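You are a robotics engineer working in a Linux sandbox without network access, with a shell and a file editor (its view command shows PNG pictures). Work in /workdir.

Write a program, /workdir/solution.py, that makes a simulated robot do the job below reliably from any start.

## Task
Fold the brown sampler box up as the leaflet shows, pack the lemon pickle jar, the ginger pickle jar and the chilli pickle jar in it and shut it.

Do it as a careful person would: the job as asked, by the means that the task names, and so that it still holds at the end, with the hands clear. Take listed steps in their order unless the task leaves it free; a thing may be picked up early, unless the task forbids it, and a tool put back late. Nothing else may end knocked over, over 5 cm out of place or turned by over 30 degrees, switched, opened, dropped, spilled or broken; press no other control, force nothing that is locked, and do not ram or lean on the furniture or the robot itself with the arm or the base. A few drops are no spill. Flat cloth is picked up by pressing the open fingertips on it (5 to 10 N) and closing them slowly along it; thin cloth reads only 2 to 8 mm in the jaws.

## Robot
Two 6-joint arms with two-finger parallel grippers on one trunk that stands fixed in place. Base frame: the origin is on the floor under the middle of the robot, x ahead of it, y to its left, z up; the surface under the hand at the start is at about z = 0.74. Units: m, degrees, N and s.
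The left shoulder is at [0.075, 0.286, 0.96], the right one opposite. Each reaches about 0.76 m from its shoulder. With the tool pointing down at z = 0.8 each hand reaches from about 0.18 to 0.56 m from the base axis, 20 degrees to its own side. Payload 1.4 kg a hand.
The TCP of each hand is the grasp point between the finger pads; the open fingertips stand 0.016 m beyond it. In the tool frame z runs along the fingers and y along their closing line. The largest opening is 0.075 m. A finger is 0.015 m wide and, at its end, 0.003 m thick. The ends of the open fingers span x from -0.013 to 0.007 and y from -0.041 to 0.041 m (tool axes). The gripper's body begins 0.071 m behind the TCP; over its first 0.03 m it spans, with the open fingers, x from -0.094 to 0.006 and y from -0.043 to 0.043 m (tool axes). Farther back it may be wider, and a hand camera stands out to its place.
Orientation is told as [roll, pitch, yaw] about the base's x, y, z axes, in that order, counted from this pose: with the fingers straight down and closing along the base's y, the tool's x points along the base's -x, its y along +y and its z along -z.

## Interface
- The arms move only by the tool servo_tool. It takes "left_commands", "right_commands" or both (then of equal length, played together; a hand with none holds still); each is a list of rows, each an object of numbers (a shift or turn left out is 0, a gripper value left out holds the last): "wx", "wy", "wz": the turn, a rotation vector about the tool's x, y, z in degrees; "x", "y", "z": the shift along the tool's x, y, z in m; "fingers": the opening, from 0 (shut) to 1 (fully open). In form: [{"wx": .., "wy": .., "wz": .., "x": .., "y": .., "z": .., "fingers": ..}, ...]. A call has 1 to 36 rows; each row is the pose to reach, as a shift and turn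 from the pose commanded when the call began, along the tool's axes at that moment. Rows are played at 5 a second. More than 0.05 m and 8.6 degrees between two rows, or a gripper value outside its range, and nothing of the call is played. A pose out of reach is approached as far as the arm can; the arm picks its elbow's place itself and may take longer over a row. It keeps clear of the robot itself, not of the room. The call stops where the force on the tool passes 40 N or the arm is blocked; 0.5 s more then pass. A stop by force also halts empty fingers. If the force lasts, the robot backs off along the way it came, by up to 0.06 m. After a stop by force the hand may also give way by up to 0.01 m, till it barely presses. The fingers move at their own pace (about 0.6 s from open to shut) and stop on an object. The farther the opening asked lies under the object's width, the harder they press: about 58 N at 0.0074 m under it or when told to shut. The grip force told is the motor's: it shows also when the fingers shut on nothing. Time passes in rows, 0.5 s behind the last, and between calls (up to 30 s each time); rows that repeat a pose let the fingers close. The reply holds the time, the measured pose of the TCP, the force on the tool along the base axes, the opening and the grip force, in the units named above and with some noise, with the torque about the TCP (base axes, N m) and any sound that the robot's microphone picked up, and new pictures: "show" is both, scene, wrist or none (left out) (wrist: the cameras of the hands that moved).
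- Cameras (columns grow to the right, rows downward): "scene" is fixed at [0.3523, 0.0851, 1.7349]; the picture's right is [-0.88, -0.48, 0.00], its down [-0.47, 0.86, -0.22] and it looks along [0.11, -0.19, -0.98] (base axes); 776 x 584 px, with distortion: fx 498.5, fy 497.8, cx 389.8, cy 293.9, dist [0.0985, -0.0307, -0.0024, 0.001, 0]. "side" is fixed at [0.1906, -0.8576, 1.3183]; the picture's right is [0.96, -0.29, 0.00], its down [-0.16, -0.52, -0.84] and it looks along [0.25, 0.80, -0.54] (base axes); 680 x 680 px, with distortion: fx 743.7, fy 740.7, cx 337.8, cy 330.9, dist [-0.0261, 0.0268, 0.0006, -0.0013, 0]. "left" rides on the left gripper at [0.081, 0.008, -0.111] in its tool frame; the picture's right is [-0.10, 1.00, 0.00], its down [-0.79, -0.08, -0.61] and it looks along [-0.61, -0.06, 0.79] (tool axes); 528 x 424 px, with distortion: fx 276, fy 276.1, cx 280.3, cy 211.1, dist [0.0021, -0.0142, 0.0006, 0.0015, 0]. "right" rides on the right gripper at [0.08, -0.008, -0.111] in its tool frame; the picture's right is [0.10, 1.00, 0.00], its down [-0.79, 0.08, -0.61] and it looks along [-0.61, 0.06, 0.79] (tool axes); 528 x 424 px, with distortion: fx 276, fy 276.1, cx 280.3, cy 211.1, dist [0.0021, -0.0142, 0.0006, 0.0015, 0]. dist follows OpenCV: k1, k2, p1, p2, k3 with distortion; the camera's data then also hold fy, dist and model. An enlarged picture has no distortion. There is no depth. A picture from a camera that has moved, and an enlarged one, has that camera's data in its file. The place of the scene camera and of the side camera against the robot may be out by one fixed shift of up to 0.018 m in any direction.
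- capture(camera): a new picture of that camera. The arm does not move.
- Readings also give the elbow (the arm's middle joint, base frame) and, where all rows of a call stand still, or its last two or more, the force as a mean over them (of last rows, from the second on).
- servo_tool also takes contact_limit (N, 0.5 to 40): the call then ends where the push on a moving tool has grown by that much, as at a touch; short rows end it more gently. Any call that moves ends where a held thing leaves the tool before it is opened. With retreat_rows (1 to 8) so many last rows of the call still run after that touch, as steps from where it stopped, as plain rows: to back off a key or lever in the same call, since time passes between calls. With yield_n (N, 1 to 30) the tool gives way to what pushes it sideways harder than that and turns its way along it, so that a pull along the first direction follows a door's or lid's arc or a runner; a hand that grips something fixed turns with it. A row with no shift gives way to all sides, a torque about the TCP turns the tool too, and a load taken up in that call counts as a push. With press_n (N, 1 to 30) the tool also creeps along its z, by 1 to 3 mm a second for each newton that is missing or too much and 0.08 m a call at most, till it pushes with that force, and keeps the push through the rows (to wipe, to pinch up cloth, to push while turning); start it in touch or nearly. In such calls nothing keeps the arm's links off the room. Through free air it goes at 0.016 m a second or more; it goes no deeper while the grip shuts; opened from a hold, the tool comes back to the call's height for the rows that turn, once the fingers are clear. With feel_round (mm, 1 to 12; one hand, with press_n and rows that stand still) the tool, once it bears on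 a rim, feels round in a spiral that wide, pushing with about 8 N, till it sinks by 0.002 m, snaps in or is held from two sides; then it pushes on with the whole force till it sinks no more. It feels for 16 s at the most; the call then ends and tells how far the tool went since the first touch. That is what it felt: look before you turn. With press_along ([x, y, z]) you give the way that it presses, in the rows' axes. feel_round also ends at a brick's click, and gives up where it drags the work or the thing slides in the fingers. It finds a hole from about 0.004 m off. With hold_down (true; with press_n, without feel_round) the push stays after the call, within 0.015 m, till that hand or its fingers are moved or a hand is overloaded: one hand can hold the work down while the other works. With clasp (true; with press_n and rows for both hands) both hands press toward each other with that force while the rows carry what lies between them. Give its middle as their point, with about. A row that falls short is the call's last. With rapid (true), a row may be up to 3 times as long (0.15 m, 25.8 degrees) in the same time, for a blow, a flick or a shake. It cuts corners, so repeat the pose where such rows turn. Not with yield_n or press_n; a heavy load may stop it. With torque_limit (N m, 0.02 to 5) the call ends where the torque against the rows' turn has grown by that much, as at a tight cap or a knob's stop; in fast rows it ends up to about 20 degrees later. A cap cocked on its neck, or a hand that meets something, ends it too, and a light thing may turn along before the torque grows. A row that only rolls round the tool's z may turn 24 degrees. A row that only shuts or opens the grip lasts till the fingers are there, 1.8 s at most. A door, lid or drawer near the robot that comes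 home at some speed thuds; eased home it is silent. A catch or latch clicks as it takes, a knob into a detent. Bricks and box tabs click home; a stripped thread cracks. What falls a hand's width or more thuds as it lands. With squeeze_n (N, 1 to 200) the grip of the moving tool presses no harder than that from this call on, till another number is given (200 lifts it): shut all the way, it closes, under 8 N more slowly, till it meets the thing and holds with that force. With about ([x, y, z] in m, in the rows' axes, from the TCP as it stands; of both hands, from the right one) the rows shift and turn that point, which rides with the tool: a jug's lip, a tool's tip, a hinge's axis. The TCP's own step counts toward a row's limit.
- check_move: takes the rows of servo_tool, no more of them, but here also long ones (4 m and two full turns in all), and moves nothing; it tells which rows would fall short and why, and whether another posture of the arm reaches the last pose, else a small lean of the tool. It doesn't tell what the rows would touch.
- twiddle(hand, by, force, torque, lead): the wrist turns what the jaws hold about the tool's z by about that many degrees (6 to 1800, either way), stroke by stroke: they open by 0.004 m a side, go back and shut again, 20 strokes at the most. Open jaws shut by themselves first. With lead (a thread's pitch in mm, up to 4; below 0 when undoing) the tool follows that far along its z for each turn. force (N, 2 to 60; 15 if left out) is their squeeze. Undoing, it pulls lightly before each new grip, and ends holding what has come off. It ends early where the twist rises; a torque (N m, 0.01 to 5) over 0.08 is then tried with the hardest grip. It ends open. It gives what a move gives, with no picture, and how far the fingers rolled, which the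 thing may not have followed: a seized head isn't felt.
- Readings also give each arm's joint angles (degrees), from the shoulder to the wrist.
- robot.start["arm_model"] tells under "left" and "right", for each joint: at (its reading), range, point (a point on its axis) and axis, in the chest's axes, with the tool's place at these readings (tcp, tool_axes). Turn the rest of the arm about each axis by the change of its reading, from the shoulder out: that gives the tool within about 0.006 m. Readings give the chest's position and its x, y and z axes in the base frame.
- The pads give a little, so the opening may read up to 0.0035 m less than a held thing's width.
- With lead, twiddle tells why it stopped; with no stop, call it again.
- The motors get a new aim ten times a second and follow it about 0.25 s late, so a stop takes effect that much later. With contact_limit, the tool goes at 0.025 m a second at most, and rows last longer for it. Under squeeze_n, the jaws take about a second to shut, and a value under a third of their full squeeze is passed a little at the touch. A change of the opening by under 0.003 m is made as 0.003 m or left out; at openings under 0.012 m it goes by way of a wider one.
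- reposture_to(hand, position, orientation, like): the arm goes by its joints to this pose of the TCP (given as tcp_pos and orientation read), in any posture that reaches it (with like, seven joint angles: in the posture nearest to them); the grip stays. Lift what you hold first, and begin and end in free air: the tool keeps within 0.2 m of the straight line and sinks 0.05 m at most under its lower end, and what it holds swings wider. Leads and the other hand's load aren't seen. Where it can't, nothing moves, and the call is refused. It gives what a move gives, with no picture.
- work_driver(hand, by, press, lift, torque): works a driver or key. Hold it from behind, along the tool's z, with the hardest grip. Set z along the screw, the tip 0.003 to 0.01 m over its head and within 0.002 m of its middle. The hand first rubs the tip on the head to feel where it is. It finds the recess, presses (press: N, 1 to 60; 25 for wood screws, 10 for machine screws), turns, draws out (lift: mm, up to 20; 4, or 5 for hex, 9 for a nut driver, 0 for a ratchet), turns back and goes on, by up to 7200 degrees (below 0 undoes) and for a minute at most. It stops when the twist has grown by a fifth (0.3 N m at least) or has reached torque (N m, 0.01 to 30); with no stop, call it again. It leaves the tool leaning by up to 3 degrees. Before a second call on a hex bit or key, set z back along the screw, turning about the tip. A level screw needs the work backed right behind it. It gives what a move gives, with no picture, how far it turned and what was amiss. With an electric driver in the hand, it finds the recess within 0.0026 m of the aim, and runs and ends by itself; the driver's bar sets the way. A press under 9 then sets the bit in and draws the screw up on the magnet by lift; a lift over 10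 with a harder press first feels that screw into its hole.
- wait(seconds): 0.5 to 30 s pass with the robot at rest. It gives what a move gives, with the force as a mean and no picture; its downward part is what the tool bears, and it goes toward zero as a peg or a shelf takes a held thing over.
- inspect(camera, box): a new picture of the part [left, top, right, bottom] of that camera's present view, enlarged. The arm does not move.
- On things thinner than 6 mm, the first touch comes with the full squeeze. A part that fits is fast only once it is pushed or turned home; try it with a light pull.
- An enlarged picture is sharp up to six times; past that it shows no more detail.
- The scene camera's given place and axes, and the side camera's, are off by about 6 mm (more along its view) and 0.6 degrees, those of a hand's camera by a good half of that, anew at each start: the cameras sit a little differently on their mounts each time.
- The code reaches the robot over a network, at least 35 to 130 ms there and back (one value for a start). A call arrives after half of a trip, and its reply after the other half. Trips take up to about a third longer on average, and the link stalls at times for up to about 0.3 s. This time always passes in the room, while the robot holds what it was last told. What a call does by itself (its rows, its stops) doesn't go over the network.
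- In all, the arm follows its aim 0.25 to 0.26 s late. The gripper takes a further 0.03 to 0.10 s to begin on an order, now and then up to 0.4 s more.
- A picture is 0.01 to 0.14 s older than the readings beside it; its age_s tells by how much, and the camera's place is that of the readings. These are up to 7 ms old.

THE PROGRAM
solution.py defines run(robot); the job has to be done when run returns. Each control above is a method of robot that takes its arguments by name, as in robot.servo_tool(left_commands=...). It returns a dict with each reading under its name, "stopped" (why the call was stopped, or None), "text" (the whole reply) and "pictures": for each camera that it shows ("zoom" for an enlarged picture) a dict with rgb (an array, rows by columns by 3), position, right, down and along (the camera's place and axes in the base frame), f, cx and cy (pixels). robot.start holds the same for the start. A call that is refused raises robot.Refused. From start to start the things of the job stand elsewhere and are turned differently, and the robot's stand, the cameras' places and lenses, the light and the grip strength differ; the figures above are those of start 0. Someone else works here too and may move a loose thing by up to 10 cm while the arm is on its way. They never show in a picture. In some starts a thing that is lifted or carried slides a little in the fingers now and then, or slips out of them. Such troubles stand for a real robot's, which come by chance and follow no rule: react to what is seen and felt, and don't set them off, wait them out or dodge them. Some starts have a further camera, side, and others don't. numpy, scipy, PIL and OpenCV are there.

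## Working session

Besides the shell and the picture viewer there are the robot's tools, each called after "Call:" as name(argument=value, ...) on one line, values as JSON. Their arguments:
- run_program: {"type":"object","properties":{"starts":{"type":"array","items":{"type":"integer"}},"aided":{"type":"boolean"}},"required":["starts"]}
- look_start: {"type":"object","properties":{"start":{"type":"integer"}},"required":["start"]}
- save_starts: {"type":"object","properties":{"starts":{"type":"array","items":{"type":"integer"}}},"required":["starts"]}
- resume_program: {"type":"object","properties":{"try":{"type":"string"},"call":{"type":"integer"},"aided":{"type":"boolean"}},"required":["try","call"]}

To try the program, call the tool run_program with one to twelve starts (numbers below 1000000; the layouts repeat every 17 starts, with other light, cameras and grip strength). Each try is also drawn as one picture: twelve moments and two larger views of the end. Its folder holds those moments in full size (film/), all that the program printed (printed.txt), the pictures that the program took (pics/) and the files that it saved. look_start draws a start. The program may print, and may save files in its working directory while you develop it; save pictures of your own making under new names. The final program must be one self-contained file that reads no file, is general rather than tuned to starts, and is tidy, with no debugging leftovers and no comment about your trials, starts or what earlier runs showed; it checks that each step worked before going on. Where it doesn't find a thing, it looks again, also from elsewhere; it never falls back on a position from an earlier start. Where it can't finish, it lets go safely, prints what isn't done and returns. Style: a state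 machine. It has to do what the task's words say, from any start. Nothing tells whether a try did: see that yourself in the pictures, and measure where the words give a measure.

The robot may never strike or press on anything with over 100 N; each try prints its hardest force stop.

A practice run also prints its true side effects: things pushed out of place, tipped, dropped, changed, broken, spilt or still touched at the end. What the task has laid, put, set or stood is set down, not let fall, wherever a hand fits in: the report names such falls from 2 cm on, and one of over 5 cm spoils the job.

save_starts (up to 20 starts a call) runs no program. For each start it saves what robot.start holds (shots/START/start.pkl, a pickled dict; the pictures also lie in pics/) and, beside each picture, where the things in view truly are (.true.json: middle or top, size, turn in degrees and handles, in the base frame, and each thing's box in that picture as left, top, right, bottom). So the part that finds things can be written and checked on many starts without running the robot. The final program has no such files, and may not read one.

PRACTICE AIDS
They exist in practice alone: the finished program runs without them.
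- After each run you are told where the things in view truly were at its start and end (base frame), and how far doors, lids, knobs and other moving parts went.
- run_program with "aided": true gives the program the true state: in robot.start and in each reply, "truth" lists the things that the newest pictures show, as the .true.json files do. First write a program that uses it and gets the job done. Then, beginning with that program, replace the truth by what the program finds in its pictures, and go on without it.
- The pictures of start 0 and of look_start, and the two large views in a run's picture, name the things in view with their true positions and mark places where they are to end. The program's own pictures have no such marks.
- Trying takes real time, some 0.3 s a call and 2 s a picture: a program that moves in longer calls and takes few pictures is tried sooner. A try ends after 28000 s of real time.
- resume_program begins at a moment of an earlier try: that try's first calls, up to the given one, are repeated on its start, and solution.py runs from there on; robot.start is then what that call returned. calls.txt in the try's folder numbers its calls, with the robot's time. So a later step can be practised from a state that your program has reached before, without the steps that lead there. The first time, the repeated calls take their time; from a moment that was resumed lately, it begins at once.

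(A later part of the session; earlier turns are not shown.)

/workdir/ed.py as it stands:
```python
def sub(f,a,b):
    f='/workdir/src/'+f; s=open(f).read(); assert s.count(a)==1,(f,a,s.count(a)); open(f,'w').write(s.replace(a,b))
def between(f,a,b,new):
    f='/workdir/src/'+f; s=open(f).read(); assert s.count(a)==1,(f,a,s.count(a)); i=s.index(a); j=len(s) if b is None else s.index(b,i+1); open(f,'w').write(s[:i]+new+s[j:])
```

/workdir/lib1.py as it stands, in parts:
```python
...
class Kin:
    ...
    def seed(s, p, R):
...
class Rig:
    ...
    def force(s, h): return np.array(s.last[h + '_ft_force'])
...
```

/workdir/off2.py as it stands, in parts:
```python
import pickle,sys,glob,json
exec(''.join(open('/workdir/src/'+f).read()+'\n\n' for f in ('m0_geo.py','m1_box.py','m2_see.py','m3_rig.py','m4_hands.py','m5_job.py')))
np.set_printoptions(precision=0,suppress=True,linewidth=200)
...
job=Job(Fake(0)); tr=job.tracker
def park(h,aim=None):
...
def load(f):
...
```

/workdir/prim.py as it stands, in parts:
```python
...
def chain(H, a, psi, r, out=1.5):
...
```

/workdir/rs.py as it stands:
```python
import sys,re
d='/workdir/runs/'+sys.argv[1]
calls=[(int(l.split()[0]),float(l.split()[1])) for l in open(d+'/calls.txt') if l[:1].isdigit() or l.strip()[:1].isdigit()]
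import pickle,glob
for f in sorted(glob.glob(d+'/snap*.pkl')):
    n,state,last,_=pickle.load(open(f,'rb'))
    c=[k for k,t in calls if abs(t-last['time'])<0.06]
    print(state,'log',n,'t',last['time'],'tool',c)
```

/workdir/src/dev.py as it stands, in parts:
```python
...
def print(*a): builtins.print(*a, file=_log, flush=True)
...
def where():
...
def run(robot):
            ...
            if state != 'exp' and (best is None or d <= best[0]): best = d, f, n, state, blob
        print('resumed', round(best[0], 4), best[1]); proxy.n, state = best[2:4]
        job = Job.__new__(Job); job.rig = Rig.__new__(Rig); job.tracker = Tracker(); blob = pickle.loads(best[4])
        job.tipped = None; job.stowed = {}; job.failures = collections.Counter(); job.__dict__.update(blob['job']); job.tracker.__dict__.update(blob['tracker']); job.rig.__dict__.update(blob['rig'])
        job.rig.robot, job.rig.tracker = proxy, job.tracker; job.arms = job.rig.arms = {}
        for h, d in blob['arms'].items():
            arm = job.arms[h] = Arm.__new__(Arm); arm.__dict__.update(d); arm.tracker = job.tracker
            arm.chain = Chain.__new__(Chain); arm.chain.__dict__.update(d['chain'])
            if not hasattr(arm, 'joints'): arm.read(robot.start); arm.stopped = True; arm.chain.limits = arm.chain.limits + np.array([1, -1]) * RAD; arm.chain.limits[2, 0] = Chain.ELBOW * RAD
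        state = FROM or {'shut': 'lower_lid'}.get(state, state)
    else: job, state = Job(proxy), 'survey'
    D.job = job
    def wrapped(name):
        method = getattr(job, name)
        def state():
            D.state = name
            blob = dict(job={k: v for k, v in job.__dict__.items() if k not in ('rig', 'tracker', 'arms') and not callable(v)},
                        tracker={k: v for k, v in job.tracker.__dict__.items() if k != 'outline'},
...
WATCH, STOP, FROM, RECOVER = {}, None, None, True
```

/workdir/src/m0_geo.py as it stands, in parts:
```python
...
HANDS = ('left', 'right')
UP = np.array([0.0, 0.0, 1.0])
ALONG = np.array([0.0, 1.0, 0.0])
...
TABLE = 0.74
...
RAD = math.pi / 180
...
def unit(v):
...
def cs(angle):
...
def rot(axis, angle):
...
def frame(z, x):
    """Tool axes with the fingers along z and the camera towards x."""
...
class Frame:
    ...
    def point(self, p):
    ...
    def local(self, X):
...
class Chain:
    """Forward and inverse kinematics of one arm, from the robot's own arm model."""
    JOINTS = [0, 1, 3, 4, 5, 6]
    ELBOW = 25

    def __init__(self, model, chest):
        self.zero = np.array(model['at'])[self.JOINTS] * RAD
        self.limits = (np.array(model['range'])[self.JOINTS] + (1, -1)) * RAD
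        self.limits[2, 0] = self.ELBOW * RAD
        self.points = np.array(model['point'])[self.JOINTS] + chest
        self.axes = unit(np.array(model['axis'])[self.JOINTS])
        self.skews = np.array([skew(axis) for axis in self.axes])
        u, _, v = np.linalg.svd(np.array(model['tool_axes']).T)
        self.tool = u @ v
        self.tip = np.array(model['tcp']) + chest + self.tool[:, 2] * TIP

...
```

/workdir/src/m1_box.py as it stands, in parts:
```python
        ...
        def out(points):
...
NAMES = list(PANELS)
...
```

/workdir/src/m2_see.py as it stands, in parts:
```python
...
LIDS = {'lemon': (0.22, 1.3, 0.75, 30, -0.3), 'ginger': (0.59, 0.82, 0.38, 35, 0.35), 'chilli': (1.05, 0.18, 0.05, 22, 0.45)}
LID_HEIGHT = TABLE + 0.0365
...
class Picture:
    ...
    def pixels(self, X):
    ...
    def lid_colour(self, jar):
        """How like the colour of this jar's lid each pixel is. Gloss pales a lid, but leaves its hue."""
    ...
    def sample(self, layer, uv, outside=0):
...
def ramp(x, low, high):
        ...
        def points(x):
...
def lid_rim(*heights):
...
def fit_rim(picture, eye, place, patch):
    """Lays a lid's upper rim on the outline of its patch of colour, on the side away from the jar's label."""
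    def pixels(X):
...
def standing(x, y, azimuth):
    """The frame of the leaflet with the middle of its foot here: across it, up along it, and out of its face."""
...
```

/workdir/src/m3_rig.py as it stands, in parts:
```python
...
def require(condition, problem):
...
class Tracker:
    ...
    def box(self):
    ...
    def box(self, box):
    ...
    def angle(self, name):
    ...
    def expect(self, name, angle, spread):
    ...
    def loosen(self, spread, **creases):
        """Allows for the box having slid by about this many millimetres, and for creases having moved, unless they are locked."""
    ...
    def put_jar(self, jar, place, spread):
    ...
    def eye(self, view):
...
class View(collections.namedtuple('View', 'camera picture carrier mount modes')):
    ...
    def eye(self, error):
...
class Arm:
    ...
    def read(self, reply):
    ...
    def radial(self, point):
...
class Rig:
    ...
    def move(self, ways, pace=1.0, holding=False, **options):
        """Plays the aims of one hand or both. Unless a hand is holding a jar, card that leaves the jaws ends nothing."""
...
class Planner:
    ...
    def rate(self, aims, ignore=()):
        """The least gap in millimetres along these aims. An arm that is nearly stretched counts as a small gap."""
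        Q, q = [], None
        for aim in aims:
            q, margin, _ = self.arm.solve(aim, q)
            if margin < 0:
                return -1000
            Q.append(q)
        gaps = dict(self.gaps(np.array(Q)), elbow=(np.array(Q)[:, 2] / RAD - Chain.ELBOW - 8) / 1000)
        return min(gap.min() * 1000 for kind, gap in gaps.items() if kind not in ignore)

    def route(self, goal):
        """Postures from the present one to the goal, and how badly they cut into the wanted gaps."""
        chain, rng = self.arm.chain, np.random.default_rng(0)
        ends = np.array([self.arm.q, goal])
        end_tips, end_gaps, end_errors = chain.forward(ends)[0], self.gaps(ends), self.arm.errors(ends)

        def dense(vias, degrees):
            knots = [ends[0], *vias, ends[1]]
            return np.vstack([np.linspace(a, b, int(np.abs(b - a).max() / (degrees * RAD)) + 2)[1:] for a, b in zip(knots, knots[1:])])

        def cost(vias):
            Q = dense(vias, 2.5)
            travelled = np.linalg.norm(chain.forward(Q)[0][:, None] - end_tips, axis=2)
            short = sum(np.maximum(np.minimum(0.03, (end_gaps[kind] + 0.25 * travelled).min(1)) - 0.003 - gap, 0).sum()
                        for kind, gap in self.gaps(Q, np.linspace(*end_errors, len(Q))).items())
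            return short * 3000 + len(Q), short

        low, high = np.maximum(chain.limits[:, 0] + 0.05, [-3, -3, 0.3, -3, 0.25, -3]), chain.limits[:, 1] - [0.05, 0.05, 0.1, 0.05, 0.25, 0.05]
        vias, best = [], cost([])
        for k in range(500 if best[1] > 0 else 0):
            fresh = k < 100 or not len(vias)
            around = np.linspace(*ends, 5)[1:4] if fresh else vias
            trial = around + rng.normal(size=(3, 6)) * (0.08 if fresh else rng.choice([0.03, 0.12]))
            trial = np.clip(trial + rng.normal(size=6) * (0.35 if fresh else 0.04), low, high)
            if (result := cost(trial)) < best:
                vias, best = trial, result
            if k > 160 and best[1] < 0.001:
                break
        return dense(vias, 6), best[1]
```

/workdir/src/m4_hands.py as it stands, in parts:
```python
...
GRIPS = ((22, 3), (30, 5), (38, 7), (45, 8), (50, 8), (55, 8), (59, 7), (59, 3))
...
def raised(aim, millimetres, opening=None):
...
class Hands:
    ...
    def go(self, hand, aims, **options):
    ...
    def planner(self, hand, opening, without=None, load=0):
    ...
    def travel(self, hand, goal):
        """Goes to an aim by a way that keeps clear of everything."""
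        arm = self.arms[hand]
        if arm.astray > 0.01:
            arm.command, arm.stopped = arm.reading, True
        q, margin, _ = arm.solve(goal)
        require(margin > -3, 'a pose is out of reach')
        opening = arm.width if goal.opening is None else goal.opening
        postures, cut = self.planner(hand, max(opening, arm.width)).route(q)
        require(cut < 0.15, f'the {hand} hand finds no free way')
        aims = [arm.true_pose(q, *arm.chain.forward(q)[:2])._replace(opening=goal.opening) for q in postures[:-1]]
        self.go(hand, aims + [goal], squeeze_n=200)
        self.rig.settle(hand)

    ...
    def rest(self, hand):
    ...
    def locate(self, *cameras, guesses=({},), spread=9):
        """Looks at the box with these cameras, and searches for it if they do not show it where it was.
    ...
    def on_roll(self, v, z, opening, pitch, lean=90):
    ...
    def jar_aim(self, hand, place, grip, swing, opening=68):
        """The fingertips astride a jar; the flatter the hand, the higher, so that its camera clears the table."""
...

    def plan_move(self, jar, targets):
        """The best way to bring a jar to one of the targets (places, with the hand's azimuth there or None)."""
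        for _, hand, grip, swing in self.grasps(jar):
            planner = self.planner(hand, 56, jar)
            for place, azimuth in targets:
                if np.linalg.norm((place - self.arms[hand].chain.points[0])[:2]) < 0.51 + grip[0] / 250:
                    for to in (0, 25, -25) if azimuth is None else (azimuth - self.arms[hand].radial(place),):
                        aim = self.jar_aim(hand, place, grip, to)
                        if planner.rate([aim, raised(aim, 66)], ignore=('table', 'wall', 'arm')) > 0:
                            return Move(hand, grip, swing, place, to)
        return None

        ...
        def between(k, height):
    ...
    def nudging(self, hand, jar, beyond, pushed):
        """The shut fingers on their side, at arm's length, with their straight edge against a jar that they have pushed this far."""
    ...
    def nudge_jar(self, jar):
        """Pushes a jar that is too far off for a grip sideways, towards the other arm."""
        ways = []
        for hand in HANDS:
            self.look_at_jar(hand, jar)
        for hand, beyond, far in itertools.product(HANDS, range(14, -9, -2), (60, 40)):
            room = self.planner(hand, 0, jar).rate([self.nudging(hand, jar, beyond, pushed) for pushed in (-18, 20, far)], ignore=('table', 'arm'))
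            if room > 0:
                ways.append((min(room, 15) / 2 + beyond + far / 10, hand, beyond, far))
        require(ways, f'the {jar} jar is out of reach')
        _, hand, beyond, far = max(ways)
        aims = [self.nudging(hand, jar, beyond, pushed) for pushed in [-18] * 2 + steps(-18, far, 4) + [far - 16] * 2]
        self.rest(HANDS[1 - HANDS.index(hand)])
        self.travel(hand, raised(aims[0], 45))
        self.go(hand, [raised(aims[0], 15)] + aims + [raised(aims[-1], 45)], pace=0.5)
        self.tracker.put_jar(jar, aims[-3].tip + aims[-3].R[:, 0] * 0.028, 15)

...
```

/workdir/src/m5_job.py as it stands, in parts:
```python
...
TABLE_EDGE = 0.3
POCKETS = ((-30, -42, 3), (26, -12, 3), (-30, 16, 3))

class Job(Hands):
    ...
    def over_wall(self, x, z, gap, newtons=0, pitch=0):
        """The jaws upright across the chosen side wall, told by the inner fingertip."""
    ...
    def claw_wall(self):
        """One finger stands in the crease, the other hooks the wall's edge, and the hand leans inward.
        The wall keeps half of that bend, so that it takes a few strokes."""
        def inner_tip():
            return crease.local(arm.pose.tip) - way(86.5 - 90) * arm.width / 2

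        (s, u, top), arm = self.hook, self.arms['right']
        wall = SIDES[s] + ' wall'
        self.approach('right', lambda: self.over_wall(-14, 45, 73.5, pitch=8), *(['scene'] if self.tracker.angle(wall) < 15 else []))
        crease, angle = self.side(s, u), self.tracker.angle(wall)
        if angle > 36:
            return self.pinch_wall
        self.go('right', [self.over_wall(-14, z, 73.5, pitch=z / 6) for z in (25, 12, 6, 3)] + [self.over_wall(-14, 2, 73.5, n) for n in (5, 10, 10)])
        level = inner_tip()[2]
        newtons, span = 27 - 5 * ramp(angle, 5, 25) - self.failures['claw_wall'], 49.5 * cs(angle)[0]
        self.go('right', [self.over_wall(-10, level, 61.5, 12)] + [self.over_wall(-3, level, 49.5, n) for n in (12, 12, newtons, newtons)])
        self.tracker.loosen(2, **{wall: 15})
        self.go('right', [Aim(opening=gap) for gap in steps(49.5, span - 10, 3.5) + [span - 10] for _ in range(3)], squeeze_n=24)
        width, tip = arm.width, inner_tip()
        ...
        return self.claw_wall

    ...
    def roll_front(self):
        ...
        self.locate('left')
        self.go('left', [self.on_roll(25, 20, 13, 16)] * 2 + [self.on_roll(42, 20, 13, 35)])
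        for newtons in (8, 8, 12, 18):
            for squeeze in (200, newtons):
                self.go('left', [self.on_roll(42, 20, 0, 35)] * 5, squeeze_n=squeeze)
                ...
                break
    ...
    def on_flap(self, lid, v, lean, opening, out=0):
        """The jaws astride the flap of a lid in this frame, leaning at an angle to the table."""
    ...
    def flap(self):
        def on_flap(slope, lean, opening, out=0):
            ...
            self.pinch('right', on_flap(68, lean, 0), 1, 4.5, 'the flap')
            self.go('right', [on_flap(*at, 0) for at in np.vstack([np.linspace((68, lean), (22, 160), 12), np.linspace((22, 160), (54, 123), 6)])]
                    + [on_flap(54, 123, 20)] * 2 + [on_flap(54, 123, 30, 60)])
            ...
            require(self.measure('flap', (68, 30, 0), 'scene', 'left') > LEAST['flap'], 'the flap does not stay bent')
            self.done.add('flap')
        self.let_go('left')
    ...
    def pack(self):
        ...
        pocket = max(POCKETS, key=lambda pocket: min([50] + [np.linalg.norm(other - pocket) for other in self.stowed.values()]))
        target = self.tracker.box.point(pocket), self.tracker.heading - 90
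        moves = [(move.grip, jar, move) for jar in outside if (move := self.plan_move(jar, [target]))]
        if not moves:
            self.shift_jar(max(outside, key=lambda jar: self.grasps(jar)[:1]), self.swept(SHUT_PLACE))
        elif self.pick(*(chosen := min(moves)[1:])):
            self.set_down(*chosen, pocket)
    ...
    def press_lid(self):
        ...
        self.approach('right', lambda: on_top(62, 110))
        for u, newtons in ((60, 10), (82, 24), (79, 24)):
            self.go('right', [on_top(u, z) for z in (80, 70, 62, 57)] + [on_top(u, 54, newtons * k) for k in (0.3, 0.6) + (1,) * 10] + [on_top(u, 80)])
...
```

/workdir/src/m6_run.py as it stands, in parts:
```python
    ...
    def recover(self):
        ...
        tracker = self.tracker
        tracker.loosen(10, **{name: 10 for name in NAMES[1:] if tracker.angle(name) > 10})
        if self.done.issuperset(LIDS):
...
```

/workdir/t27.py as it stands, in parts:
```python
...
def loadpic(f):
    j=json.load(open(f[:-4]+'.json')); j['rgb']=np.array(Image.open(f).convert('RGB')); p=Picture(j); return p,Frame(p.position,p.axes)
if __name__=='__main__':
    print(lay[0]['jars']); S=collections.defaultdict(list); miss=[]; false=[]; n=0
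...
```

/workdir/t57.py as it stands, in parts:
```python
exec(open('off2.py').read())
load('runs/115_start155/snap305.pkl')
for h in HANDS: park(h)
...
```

```bash
cd /workdir && cat > e.py <<'E'
exec(open('/workdir/ed.py').read())
# elbow
sub('m0_geo.py',"    ELBOW = 25\n","    ELBOW_STRAIGHT, ELBOW_EASY = 17, 33\n")
sub('m0_geo.py',"self.ELBOW * RAD","self.ELBOW_STRAIGHT * RAD")
sub('dev.py',"Chain.ELBOW * RAD","Chain.ELBOW_STRAIGHT * RAD")
sub('dev.py',"        state = FROM or {","        for arm in job.arms.values(): arm.chain.limits[2, 0] = Chain.ELBOW_STRAIGHT * RAD\n        state = FROM or {")
sub('m3_rig.py',"Chain.ELBOW - 8) / 1000)","Chain.ELBOW_EASY) / 1000)")
sub('m3_rig.py',"[-3, -3, 0.3, -3, 0.25, -3]","[-3, -3, Chain.ELBOW_EASY * RAD, -3, 0.25, -3]")
sub('m4_hands.py',"""        self.go(hand, aims + [goal], squeeze_n=200)
""","""        self.go(hand, aims + [goal], pace=0.5 if postures[:, 2].min() < Chain.ELBOW_EASY * RAD else 1, squeeze_n=200)
""")
between('m4_hands.py',"        for hand, beyond, far in itertools.product(HANDS, range(14","        require(ways, f'the {jar} jar is out","""        for hand, beyond, far in itertools.product(HANDS, range(16, -5, -2), (60, 40, 25)):
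            aims = [self.nudging(hand, jar, beyond, pushed) for pushed in (-18, 20, far)]
            room = self.planner(hand, 0, jar).rate(aims + [raised(aims[0], 45)], ignore=('table', 'arm', 'elbow'))
            if room > 0:
                ways.append((min(room, 15) / 2 + beyond + far / 10, hand, beyond, far))
""")
# pockets
sub('m5_job.py',"POCKETS = ((-30, -42, 3), (26, -12, 3), (-30, 16, 3))","POCKETS = ((22, -40, 3), (-38, -6, 3), (25, 21, 3))")
between('m5_job.py',"        target = self.tracker.box.point(pocket), self","        if not moves:","""        targets = [(self.tracker.box.point(pocket), self.tracker.heading - 90 + yaw) for yaw in (0, 12, -14, -27)]
        moves = [(least < 0, move.grip, jar, move) for jar in outside for least in (2, -5) if (move := self.plan_move(jar, targets, least))]
""")
sub('m5_job.py',"min(moves)[1:]","min(moves, key=lambda move: move[:2])[2:]")
sub('m4_hands.py',"def plan_move(self, jar, targets):","def plan_move(self, jar, targets, least=0):")
sub('m4_hands.py',"ignore=('table', 'wall', 'arm')) > 0:","ignore=('table', 'wall', 'arm')) > least:")
# claw
sub('m5_job.py',"""        self.tracker.loosen(2, **{wall: 15})
""","""        newtons -= np.clip(arm.force[2] - newtons + 2, 0, 12)
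        self.go('right', [self.over_wall(-3, level, 49.5, newtons)])
        self.tracker.loosen(2, **{wall: 15})
""")
# flap
between('m5_job.py',"            self.go('right', [on_flap(*at, 0) for at in np.vstack([np.linspace((68, lean)","            self.done.add('flap')","""            self.go('right', [on_flap(*at, 0) for at in np.linspace((68, lean), (22, 160), 12)])
            require(self.arms['right'].width > 1, 'the flap slipped out of the jaws')
            self.go('right', [on_flap(*at, 0) for at in np.linspace((22, 160), (54, 123), 6)] + [on_flap(54, 123, 20)] * 2 + [on_flap(54, 123, 30, 60)])
            self.tracker.expect('flap', 66, 2)
            self.tracker.loosen(2, back=5, lid=9)
            self.locate('scene', 'right')
            self.rest('right')
""")
sub('m6_run.py',"{name: 10 for name in NAMES[1:] if tracker.angle(name) > 10}","{name: 4 if name in self.done & {'flap', 'near wing', 'far wing'} else 10 for name in NAMES[1:] if tracker.angle(name) > 10}")
# roll
sub('m5_job.py',"""        self.go('left', [self.on_roll(25, 20, 13, 16)] * 2 + [self.on_roll(42, 20, 13, 35)])
        for newtons in (8, 8, 12, 18):
""","""        self.go('left', [self.on_roll(25, 20, 13, 16)] * 2)
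        for newtons in (8, 8, 8, 12, 18):
            self.go('left', [self.on_roll(42, 20, 13, 35)] * 2, squeeze_n=200)
""")
sub('m5_job.py',"((60, 10), (82, 24), (79, 24))","((60, 10), (82, 24), (80.5, 29))")
E
python3 e.py; sed -i 's/Chain.ELBOW\b/Chain.ELBOW_STRAIGHT/' *.py 2>/dev/null; cat > t58.py <<'E'
exec(open('off2.py').read())
np.set_printoptions(precision=3,suppress=True)
load('runs/115_start155/snap305.pkl')
for h in HANDS: park(h)
for k,pocket in enumerate(POCKETS):
    job.found=set(list(LIDS)[:k])
    for j,p in zip(LIDS,POCKETS[:k]): tr.put_jar(j,tr.box.point(p),1)
    for hand in HANDS:
      for yaw in (0,12,-14,-27):
        P=job.planner(hand,56); place=tr.box.point(pocket); to=tr.heading-90+yaw-job.arms[hand].radial(place)
        print(pocket,hand,yaw,[round(P.rate([a:=job.jar_aim(hand,place,g,to),raised(a,66)],ignore=('table','wall','arm'))) for g in GRIPS])
E
python3 t58.py
```

```text
(22, -40, 3) left 0 [9, 9, 8, 5, 3, 1, 5, 8]
(22, -40, 3) left 12 [10, 9, 6, 5, 2, -1, 3, 6]
(22, -40, 3) left -14 [8, 7, 5, 0, -3, -2, 2, 3]
(22, -40, 3) left -27 [4, 6, -1, -6, -7, -5, -3, -1]
(22, -40, 3) right 0 [9, 9, 8, 5, 2, 1, 5, 8]
(22, -40, 3) right 12 [9, 9, 6, 6, 1, -1, 2, 5]
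(22, -40, 3) right -14 [8, 7, 4, 0, -3, -3, 1, 3]
(22, -40, 3) right -27 [4, 6, -1, -6, -7, -6, -3, -2]
(-38, -6, 3) left 0 [8, 9, 6, 2, -2, -2, 3, 1]
(-38, -6, 3) left 12 [9, 9, 8, 8, 6, 6, 9, 7]
(-38, -6, 3) left -14 [8, 4, 0, -4, -7, -5, 2, 0]
(-38, -6, 3) left -27 [3, 2, 0, 0, 1, 2, 4, 5]
(-38, -6, 3) right 0 [8, 9, 6, 1, -2, -2, 3, 1]
(-38, -6, 3) right 12 [9, 9, 8, 7, 5, 6, 9, 7]
(-38, -6, 3) right -14 [8, 4, -1, -5, -7, -5, 1, 0]
(-38, -6, 3) right -27 [3, 2, 0, -1, 0, 2, 4, 5]
(25, 21, 3) left 0 [7, 6, 6, 3, 1, 2, 7, 6]
(25, 21, 3) left 12 [8, 8, 8, 8, 3, 1, 5, 4]
(25, 21, 3) left -14 [5, 4, 3, -2, -5, -4, 1, 0]
(25, 21, 3) left -27 [6, 4, 2, -4, -8, -6, -2, -3]
(25, 21, 3) right 0 [6, 6, 6, 3, 1, 2, 7, 6]
(25, 21, 3) right 12 [8, 8, 8, 7, 2, 0, 4, 3]
(25, 21, 3) right -14 [5, 4, 2, -2, -6, -4, 1, 0]
(25, 21, 3) right -27 [6, 4, 1, -4, -8, -6, -2, -4]
```

```bash
cd /workdir && sed -i 's/for yaw in (0, 12, -14, -27)\]/for yaw in (10, 0)]/' src/m5_job.py; sed -n '/== pack call 257/,$p' runs/113_start150/log.txt | cut -c1-220 | head -30; ls runs/113_start150/pics/*.png | tail -32 | xargs -n1 basename | tr '\n' ' '; python3 rs.py 113_start150 | tail -12
```

```text
== pack call 257 t602 cpu131
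  a96 S place_box:1943 0:25.5/0.84 top=77+0 lid=42-1 box(400 -32 80 t0)
   ! set_down<pack:1965 stopped in row 7 (left hand): the held thing left the tool
TROUBLE stopped in row 7 (left hand): the held thing left the tool; the commanded pose is now the measured one [('pack', 1965), ('set_down', 1390), ('go', 1090)]
  a100-102 
pack: stopped in row 7 (left hand): the held thing left the tool; the commanded pose is now the measured one
== recover call 271 t621 cpu136
  a103 S look_round:2090 0:25.0/0.84 fla=66-1
  a104 LS look_round:2096 0:33.4/0.77 NBea=89+3
== clear_table call 285 t666 cpu157
  a111 L look_out<find_jars:1319 s0.78 z29
  a112 R look_out<find_jars:1319 NONE Nwi=96-0 box(394 -20 82 t0) err(11 -12 -2.8)
TROUBLE not to be seen: the jar of chilli [('clear_table', 1490), ('find_jars', 1321)]
  a113-115 
clear_table: not to be seen: the jar of chilli
== recover call 301 t694 cpu160
  a116 S look_round:2090 0:26.8/0.85 Nwi=96-4 err(6 2 -0.2)
== clear_table call 311 t733 cpu181
  a124 L look_out<find_jars:1319 s0.75 z8 NBea=89-0
  a125 R look_out<find_jars:1319 s0.70 z4 Nwi=96-1
TROUBLE not to be seen: the jar of chilli [('clear_table', 1490), ('find_jars', 1321)]
  a126-128 
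clear_table: not to be seen: the jar of chilli
== recover call 327 t768 cpu191
  a129 S look_round:2090 0:25.7/0.84 fla=66+6 Nwi=96-4
  a130 LS look_round:2096 0:30.7/0.70 NBea=89+3
== clear_table call 336 t804 cpu210
  a136 R look_out<find_jars:1319 NONE
  a138 R look_out<find_jars:1319 s0.73 z3 fla=66+2
TROUBLE not to be seen: the jar of chilli [('clear_table', 1490), ('find_jars', 1321)]
329_right.png 332_left.png 335_right.png 337_zoom.png 338_left.png 339_right.png 340_zoom.png 343_left.png 344_zoom.png 348_right.png 349_zoom.png 351_scene.png 353_left.png 356_right.png 359_left.png 362_right.png 364_zoom.png 365_left.png 366_right.png 367_zoom.png 370_left.png 371_zoom.png 374_right.png 375_zoom.png 377_scene.png 380_left.png 384_right.png 387_left.png 390_right.png 392_zoom.png 393_left.png 394_right.png lock_front log 163 t 403.1 tool [163]
back_wall log 171 t 418.8 tool [171]
crease_lid log 182 t 437.9 tool [180]
wings log 196 t 467.3 tool [193]
flap log 241 t 560.2 tool [239]
pack log 257 t 602.1 tool [257]
recover log 271 t 621.1 tool [268]
clear_table log 285 t 666.1 tool [285]
recover log 301 t 694.1 tool [298]
clear_table log 311 t 733.4 tool [311]
recover log 327 t 767.9 tool [324]
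clear_table log 336 t 803.6 tool [336, 337]
```

```bash
cd /workdir && P=runs/113_start150/pics; ls $P/*.png | awk -F/ '{print $NF}' | awk -F_ '$1>=268 && $1<=300' | tr '\n' ' '; grep -n "truly" runs/113_start150/*.txt | head -3 | cut -c1-200; python3 sheet.py v/a.png 3 520 $P/272_zoom.png $P/279_left.png $P/288_left.png $P/291_right.png $P/294_left.png $P/286_scene.png 2>&1 | tail -1; ls $P | grep -c true
```

```text
268_right.png 271_right.png 276_zoom.png 277_right.png 280_zoom.png 281_left.png 283_zoom.png 284_left.png 286_right.png 292_zoom.png 293_left.png 297_zoom.png 298_scene.png 300_left.png AttributeError: 'NoneType' object has no attribute 'shape'
0
```

```bash
cd /workdir && P=runs/113_start150/pics; ls $P/*.png | xargs -n1 basename | tail -62 | head -32 | tr '\n' ' '; python3 sheet.py v/a.png 3 520 $P/284_left.png $P/286_right.png $P/292_zoom.png $P/293_left.png $P/298_scene.png $P/300_left.png
```

```text
257_zoom.png 258_right.png 262_zoom.png 263_right.png 267_zoom.png 268_right.png 271_right.png 276_zoom.png 277_right.png 280_zoom.png 281_left.png 283_zoom.png 284_left.png 286_right.png 292_zoom.png 293_left.png 297_zoom.png 298_scene.png 300_left.png 302_left.png 306_zoom.png 307_left.png 308_right.png 314_zoom.png 316_left.png 317_zoom.png 321_right.png 322_zoom.png 324_scene.png 326_left.png 329_right.png 332_left.png 
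```

View /workdir/v/a.png

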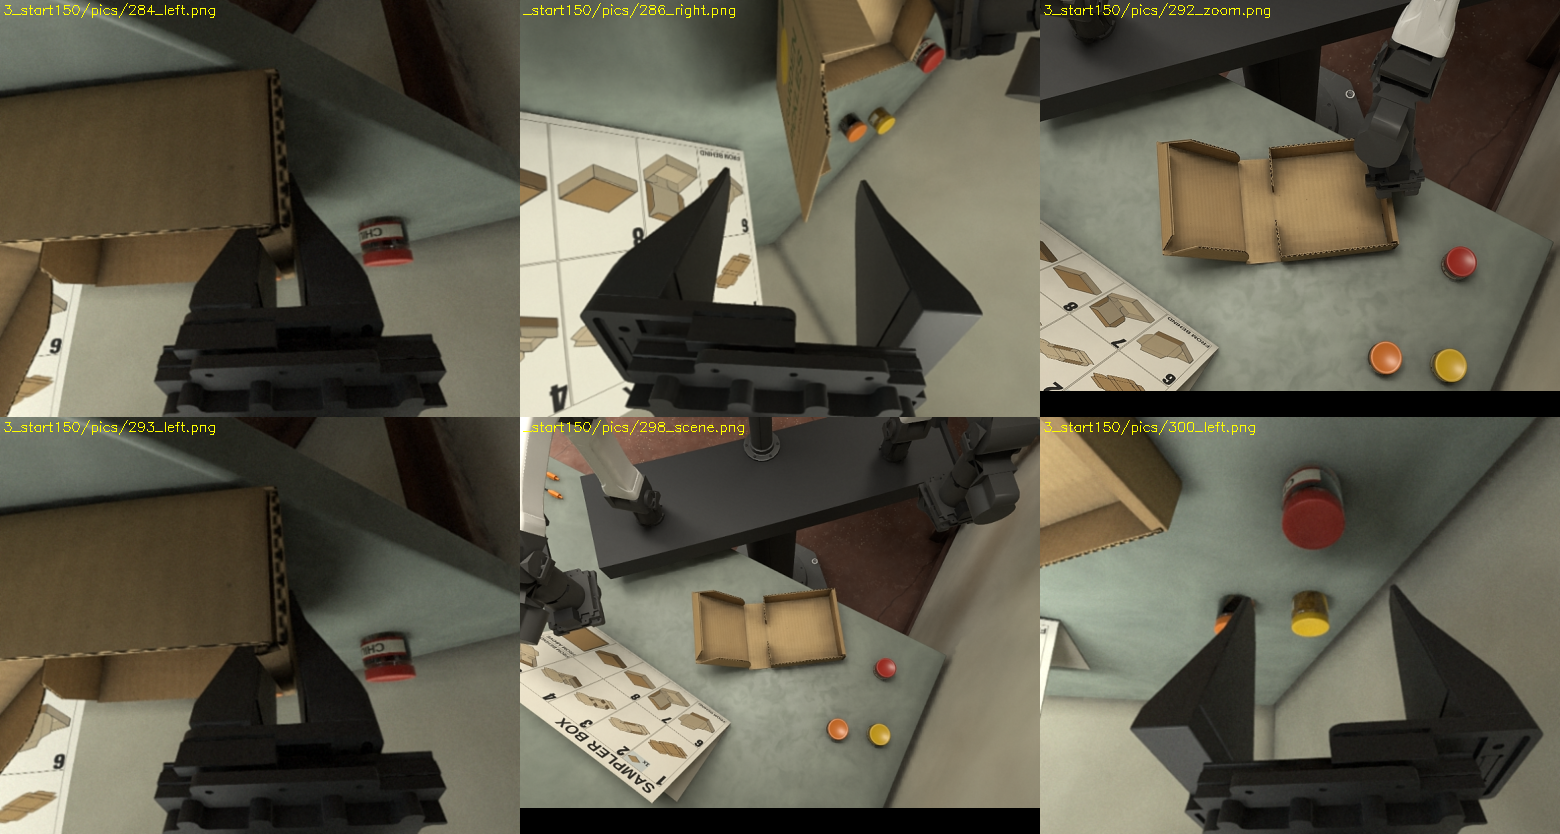

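```bash
cd /workdir && P=runs/113_start150/pics; python3 sheet.py v/a.png 3 520 $P/314_zoom.png $P/316_left.png $P/321_right.png $P/324_scene.png $P/326_left.png $P/332_left.png
```

```text
(no output)
```

View /workdir/v/a.png

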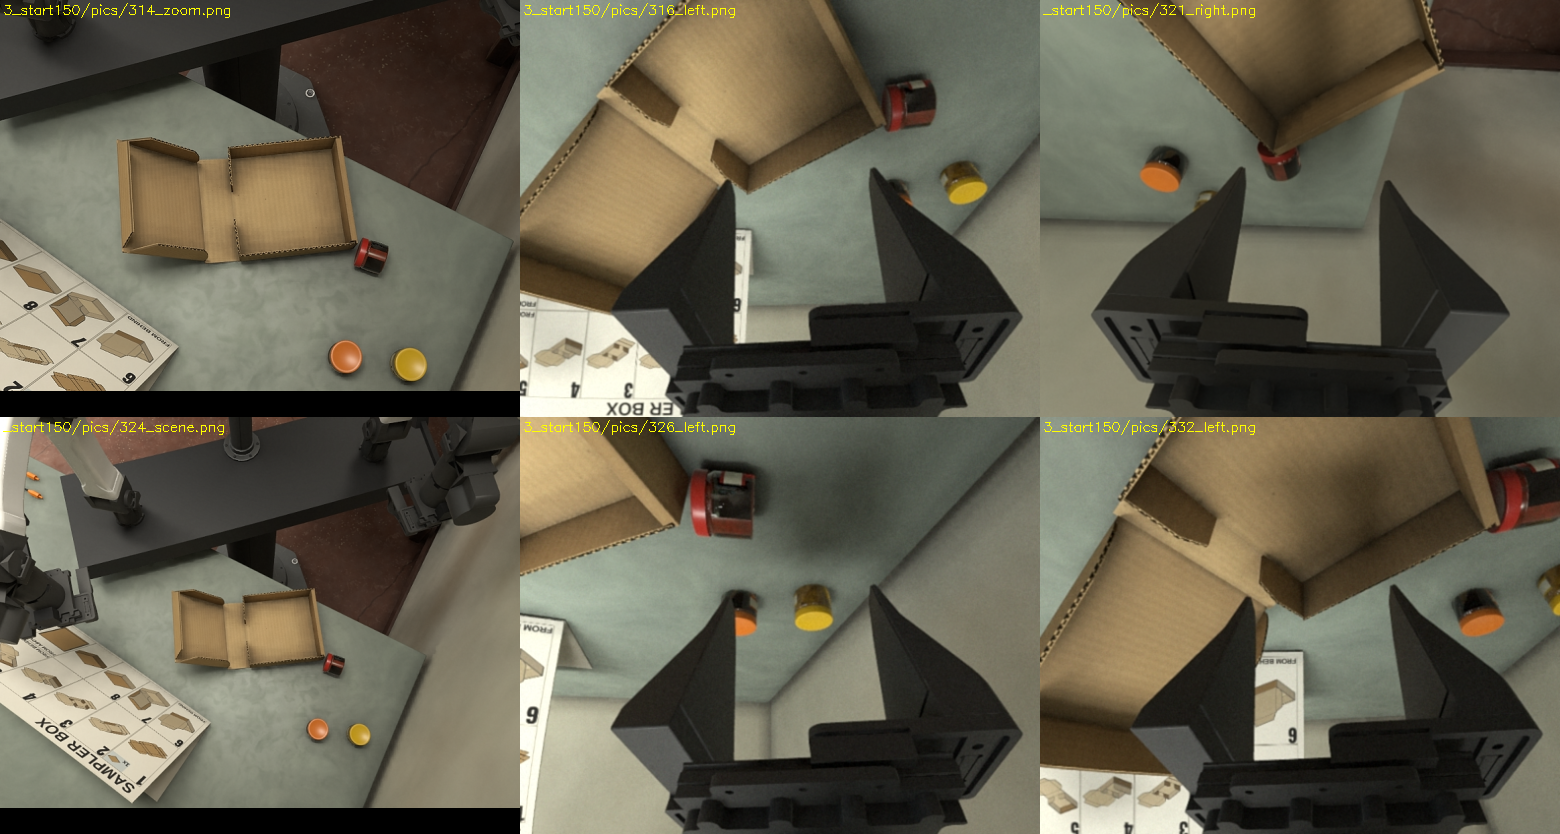

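```bash
cd /workdir && sed -n 1,94p src/m0_geo.py
```

```text
"""Folds the sampler box in the leaflet's order, packs the three jars and shuts the lid.

Lengths are metres in the base frame and millimetres in the box frame (u towards the front
wall, v towards the near side wall, z up from the table). Angles are degrees unless noted.
"""
import collections
import contextlib
import itertools
import math
import re

import cv2
import numpy as np
from scipy.spatial import cKDTree
from scipy.spatial.transform import Rotation

HANDS = ('left', 'right')
UP = np.array([0.0, 0.0, 1.0])
ALONG = np.array([0.0, 1.0, 0.0])
DOWN = np.diag([-1.0, 1.0, -1.0])
TABLE = 0.74
TIP = 0.016
RAD = math.pi / 180


# ---------------------------------------------------------------- geometry

def unit(v):
    v = np.asarray(v, float)
    return v / np.linalg.norm(v, axis=-1, keepdims=True)


def cs(angle):
    return math.cos(angle * RAD), math.sin(angle * RAD)


def turn(vector):
    """Rotation matrix of a rotation vector in radians."""
    return cv2.Rodrigues(np.array(vector, float))[0]


def rot(axis, angle):
    return turn(unit(axis) * angle * RAD)


def rotvec(R):
    return Rotation.from_matrix(R).as_rotvec()


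def frame(z, x):
    """Tool axes with the fingers along z and the camera towards x."""
    z = unit(z)
    x = unit(np.asarray(x, float) - z * (z @ x))
    return np.stack([x, np.cross(z, x), z], 1)


def facing(azimuth, pitch=0):
    """Tool pointing down, camera behind it, fingers pitched forward towards the azimuth."""
    return rot(UP, azimuth) @ rot([0, 1, 0], -pitch) @ DOWN


def steps(a, b, d=8):
    return list(np.linspace(a, b, int(math.ceil(abs(b - a) / d)) + 1))[1:]


def skew(v):
    return np.array([[0, -v[2], v[1]], [v[2], 0, -v[0]], [-v[1], v[0], 0]])


def bearing(v):
    return math.degrees(math.atan2(v[1], v[0]))


# A pose of the point midway between the fingertips, with the opening in mm and the force
# that the hand is to exert at a point (at the fingertips unless given).
Aim = collections.namedtuple('Aim', 'tip R opening force at', defaults=(None,) * 5)


class Frame:
    """Axes at a point of the room, in which places are told in millimetres."""

    def __init__(self, origin, axes):
        self.origin, self.axes = np.asarray(origin, float), np.asarray(axes, float)

    def point(self, p):
        return self.origin + np.asarray(p, float) @ self.axes.T / 1000

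    def local(self, X):
        return (X - self.origin) @ self.axes * 1000

    def aim(self, tip, fingers, camera, opening=None, force=None, at=None):
        return Aim(self.point(tip), frame(self.axes @ fingers, self.axes @ camera), opening,
                   None if force is None else self.axes @ force, None if at is None else self.point(at))
```

```bash
cd /workdir && cat > e.py <<'E'
exec(open('/workdir/ed.py').read())
between('m2_see.py',"def spot_lid(picture, eye, jar):","def fit_rim(",'''def lid_patches(picture, eye, colour, height):
    """The patches of a lid's colour on the table: each one's hull, the share of that which it fills, and its place at this height."""
    mask = cv2.morphologyEx((colour > 0.5).astype(np.uint8), cv2.MORPH_CLOSE, np.ones((3, 3)))
    for contour in cv2.findContours(mask, cv2.RETR_EXTERNAL, cv2.CHAIN_APPROX_NONE)[0]:
        hull = cv2.convexHull(contour).astype(np.float32)
        m = cv2.moments(hull)
        if m['m00'] >= 40:
            ray = eye.axes @ np.r_[(np.array([m['m10'], m['m01']]) / m['m00'] - picture.centre) / picture.f, 1]
            place = eye.origin + ray * (height - eye.origin[2]) / min(ray[2], -0.05)
            if place[0] - place[1] > 0.15 and np.linalg.norm(place[:2] - (0.5, 0)) < 0.45:
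                yield hull, cv2.contourArea(contour) / m['m00'], place


def spot_lid(picture, eye, jar):
    """The middle of a standing jar's lid and how uncertain that is in millimetres, or None. eye is the camera's frame."""
    best = 0.5, None
    for hull, filled, place in lid_patches(picture, eye, picture.lid_colour(jar), LID_HEIGHT):
        model = cv2.convexHull(picture.pixels(eye.local(place + lid_rim(-3.5, 3.5)) / 1000).astype(np.float32))
        common = cv2.intersectConvexConvex(hull, model)[0]
        fit = common / (cv2.contourArea(hull) + cv2.contourArea(model) - common) * filled ** 0.5
        if fit > best[0]:
            best = fit, (place, hull[:, 0])
    if best[1] is None:
        return None
    place, doubt = fit_rim(picture, eye, *best[1])
    return place, doubt + 12 * max(0.72 - best[0], 0)


def jar_skin():
    """Points on a jar, from the middle of its lid, and their normals times the areas that they stand for, in millimetres."""
    ring = np.array([(*cs(a), 0) for a in range(0, 360, 15)])
    parts = [(ring * 22 + UP * z, ring * 5.8 * width) for z, width in ((2, 3.5), (-2, 3.5), (-9, 11), (-20, 11), (-31, 11))]
    parts += [(ring * r + UP * z, ring * 0 + UP * np.sign(z) * 1.9 * r) for r in (4, 11, 18) for z in (3.5, -36.5)]
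    return map(np.vstack, zip(*parts))


def spot_fallen(picture, eye, jar):
    """The middle of a jar and the azimuth that its lid faces, if it looks more like lying on its side than like standing."""
    def fitted(places, R, step):
        lids = places + np.array(list(itertools.product(range(-4, 5), range(-4, 5), [0]))) * step / 1000
        area = np.maximum(normals @ R.T @ unit(eye.origin - places), 0)
        uv = picture.pixels(eye.local(lids[:, None] + points @ R.T / 1000) / 1000)
        like = np.where(on_lid, picture.sample(colour, uv), picture.sample(dark, uv))
        scores = np.where(on_lid, 2 * like - 1, 0.5 * like - 0.2) * (1 - picture.sample(picture.hidden, uv, 1)) @ area
        k = np.argmax(scores)
        return scores[k], min(np.average(like[k], weights=area * part) for part in (on_lid, ~on_lid)), *lids[k]

    def lying_fit(place, azimuth, step):
        return *fitted(np.r_[place[:2], TABLE + 0.022], rot(UP, azimuth) @ rot(ALONG, 90), step), azimuth

    (points, normals), colour = jar_skin(), picture.lid_colour(jar)
    on_lid, dark = points[:, 2] > -4, ramp(cv2.blur(picture.light, (101, 101)) - picture.light, 0.1, 0.45)
    upright = max((fitted(place, np.eye(3), 4)[0] for _, _, place in lid_patches(picture, eye, colour, LID_HEIGHT)), default=0)
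    fits = [lying_fit(place, azimuth, 3) for _, _, place in lid_patches(picture, eye, colour, TABLE + 0.03) for azimuth in range(0, 360, 12)]
    if fits:
        *_, x, y, _, rough = max(fits)
        score, likeness, x, y, _, azimuth = max(lying_fit(np.array([x, y]), rough + turned, 1) for turned in range(-9, 10, 3))
        if DEBUG: return score, upright, likeness, np.array([x, y, TABLE]) - rot(UP, azimuth)[:, 0] * 0.0165, azimuth
        if score > max(upright, 0) + 120 and likeness > 0.45:
            return np.array([x, y, TABLE]) - rot(UP, azimuth)[:, 0] * 0.0165, azimuth
    return None


''')
E
python3 e.py; cat > t59.py <<'E'
from t27 import *
import t27, sys, multiprocessing as mp, random
t27.DEBUG=True
def one(a):
    f,jars=a; p,eye=loadpic(f); out=[]
    for j in jars:
        r=spot_fallen(p,eye,j)
        if r:
            c=r[3]+UP*.022; X=eye.local(c)/1000; uv=p.pixels(X); h=45/X[2]*p.f/1000; k=65/h
            im=cv2.warpAffine(p.rgb[:,:,::-1],np.array([[k,0,65-k*uv[0]],[0,k,65-k*uv[1]]]),(130,130),flags=cv2.INTER_CUBIC)
            for w in (p.pixels(eye.local(c+lid_rim(20,-20)@(rot(UP,r[4])@rot(ALONG,90)).T)/1000)-uv)*k+65: cv2.circle(im,tuple(w.round().astype(int).tolist()),0,(0,255,0),-1)
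            cv2.putText(im,'%s %.0f %.0f %.2f'%(j[0],*r[:3]),(0,12),0,.38,(255,255,255)); cv2.putText(im,'%s %.0f %.0f %.0f'%(f.split('_')[-1][0],*(r[3][:2]*1000),r[4]),(0,125),0,.38,(255,255,255)); out.append((r[0]-max(r[1],0),r[2],im))
    return out
if __name__=='__main__':
    P=[(f,['chilli']) for f in sorted(glob.glob('runs/113_start150/pics/3*.png')) if int(f.split('/')[-1][:3])>=314]
    N=[(f,LIDS) for f in glob.glob('runs/115_*/pics/*.png') if 'side' not in f]; random.seed(0); random.shuffle(N)
    pool=mp.Pool(2); A=sum(pool.map(one,P),[]); B=sum(pool.map(one,N[:300]),[])
    B=sorted([b for b in B if b[1]>.35],key=lambda b:-b[0]); A.sort(key=lambda b:-b[0]); print(len(P),len(A),len(B))
    T=[a[2] for a in A[::max(1,len(A)//24)]][:24]; T+=[T[0]*0]*(-len(T)%12); T+=[b[2] for b in B[:24]]; T+=[T[0]*0]*(-len(T)%12); cv2.imwrite('v/a.png',np.vstack([np.hstack(T[i:i+12]) for i in range(0,len(T),12)]))
E
time python3 t59.py
```

```text
39 30 140
real	0m50.355s
user	1m32.489s
sys	0m5.071s
```

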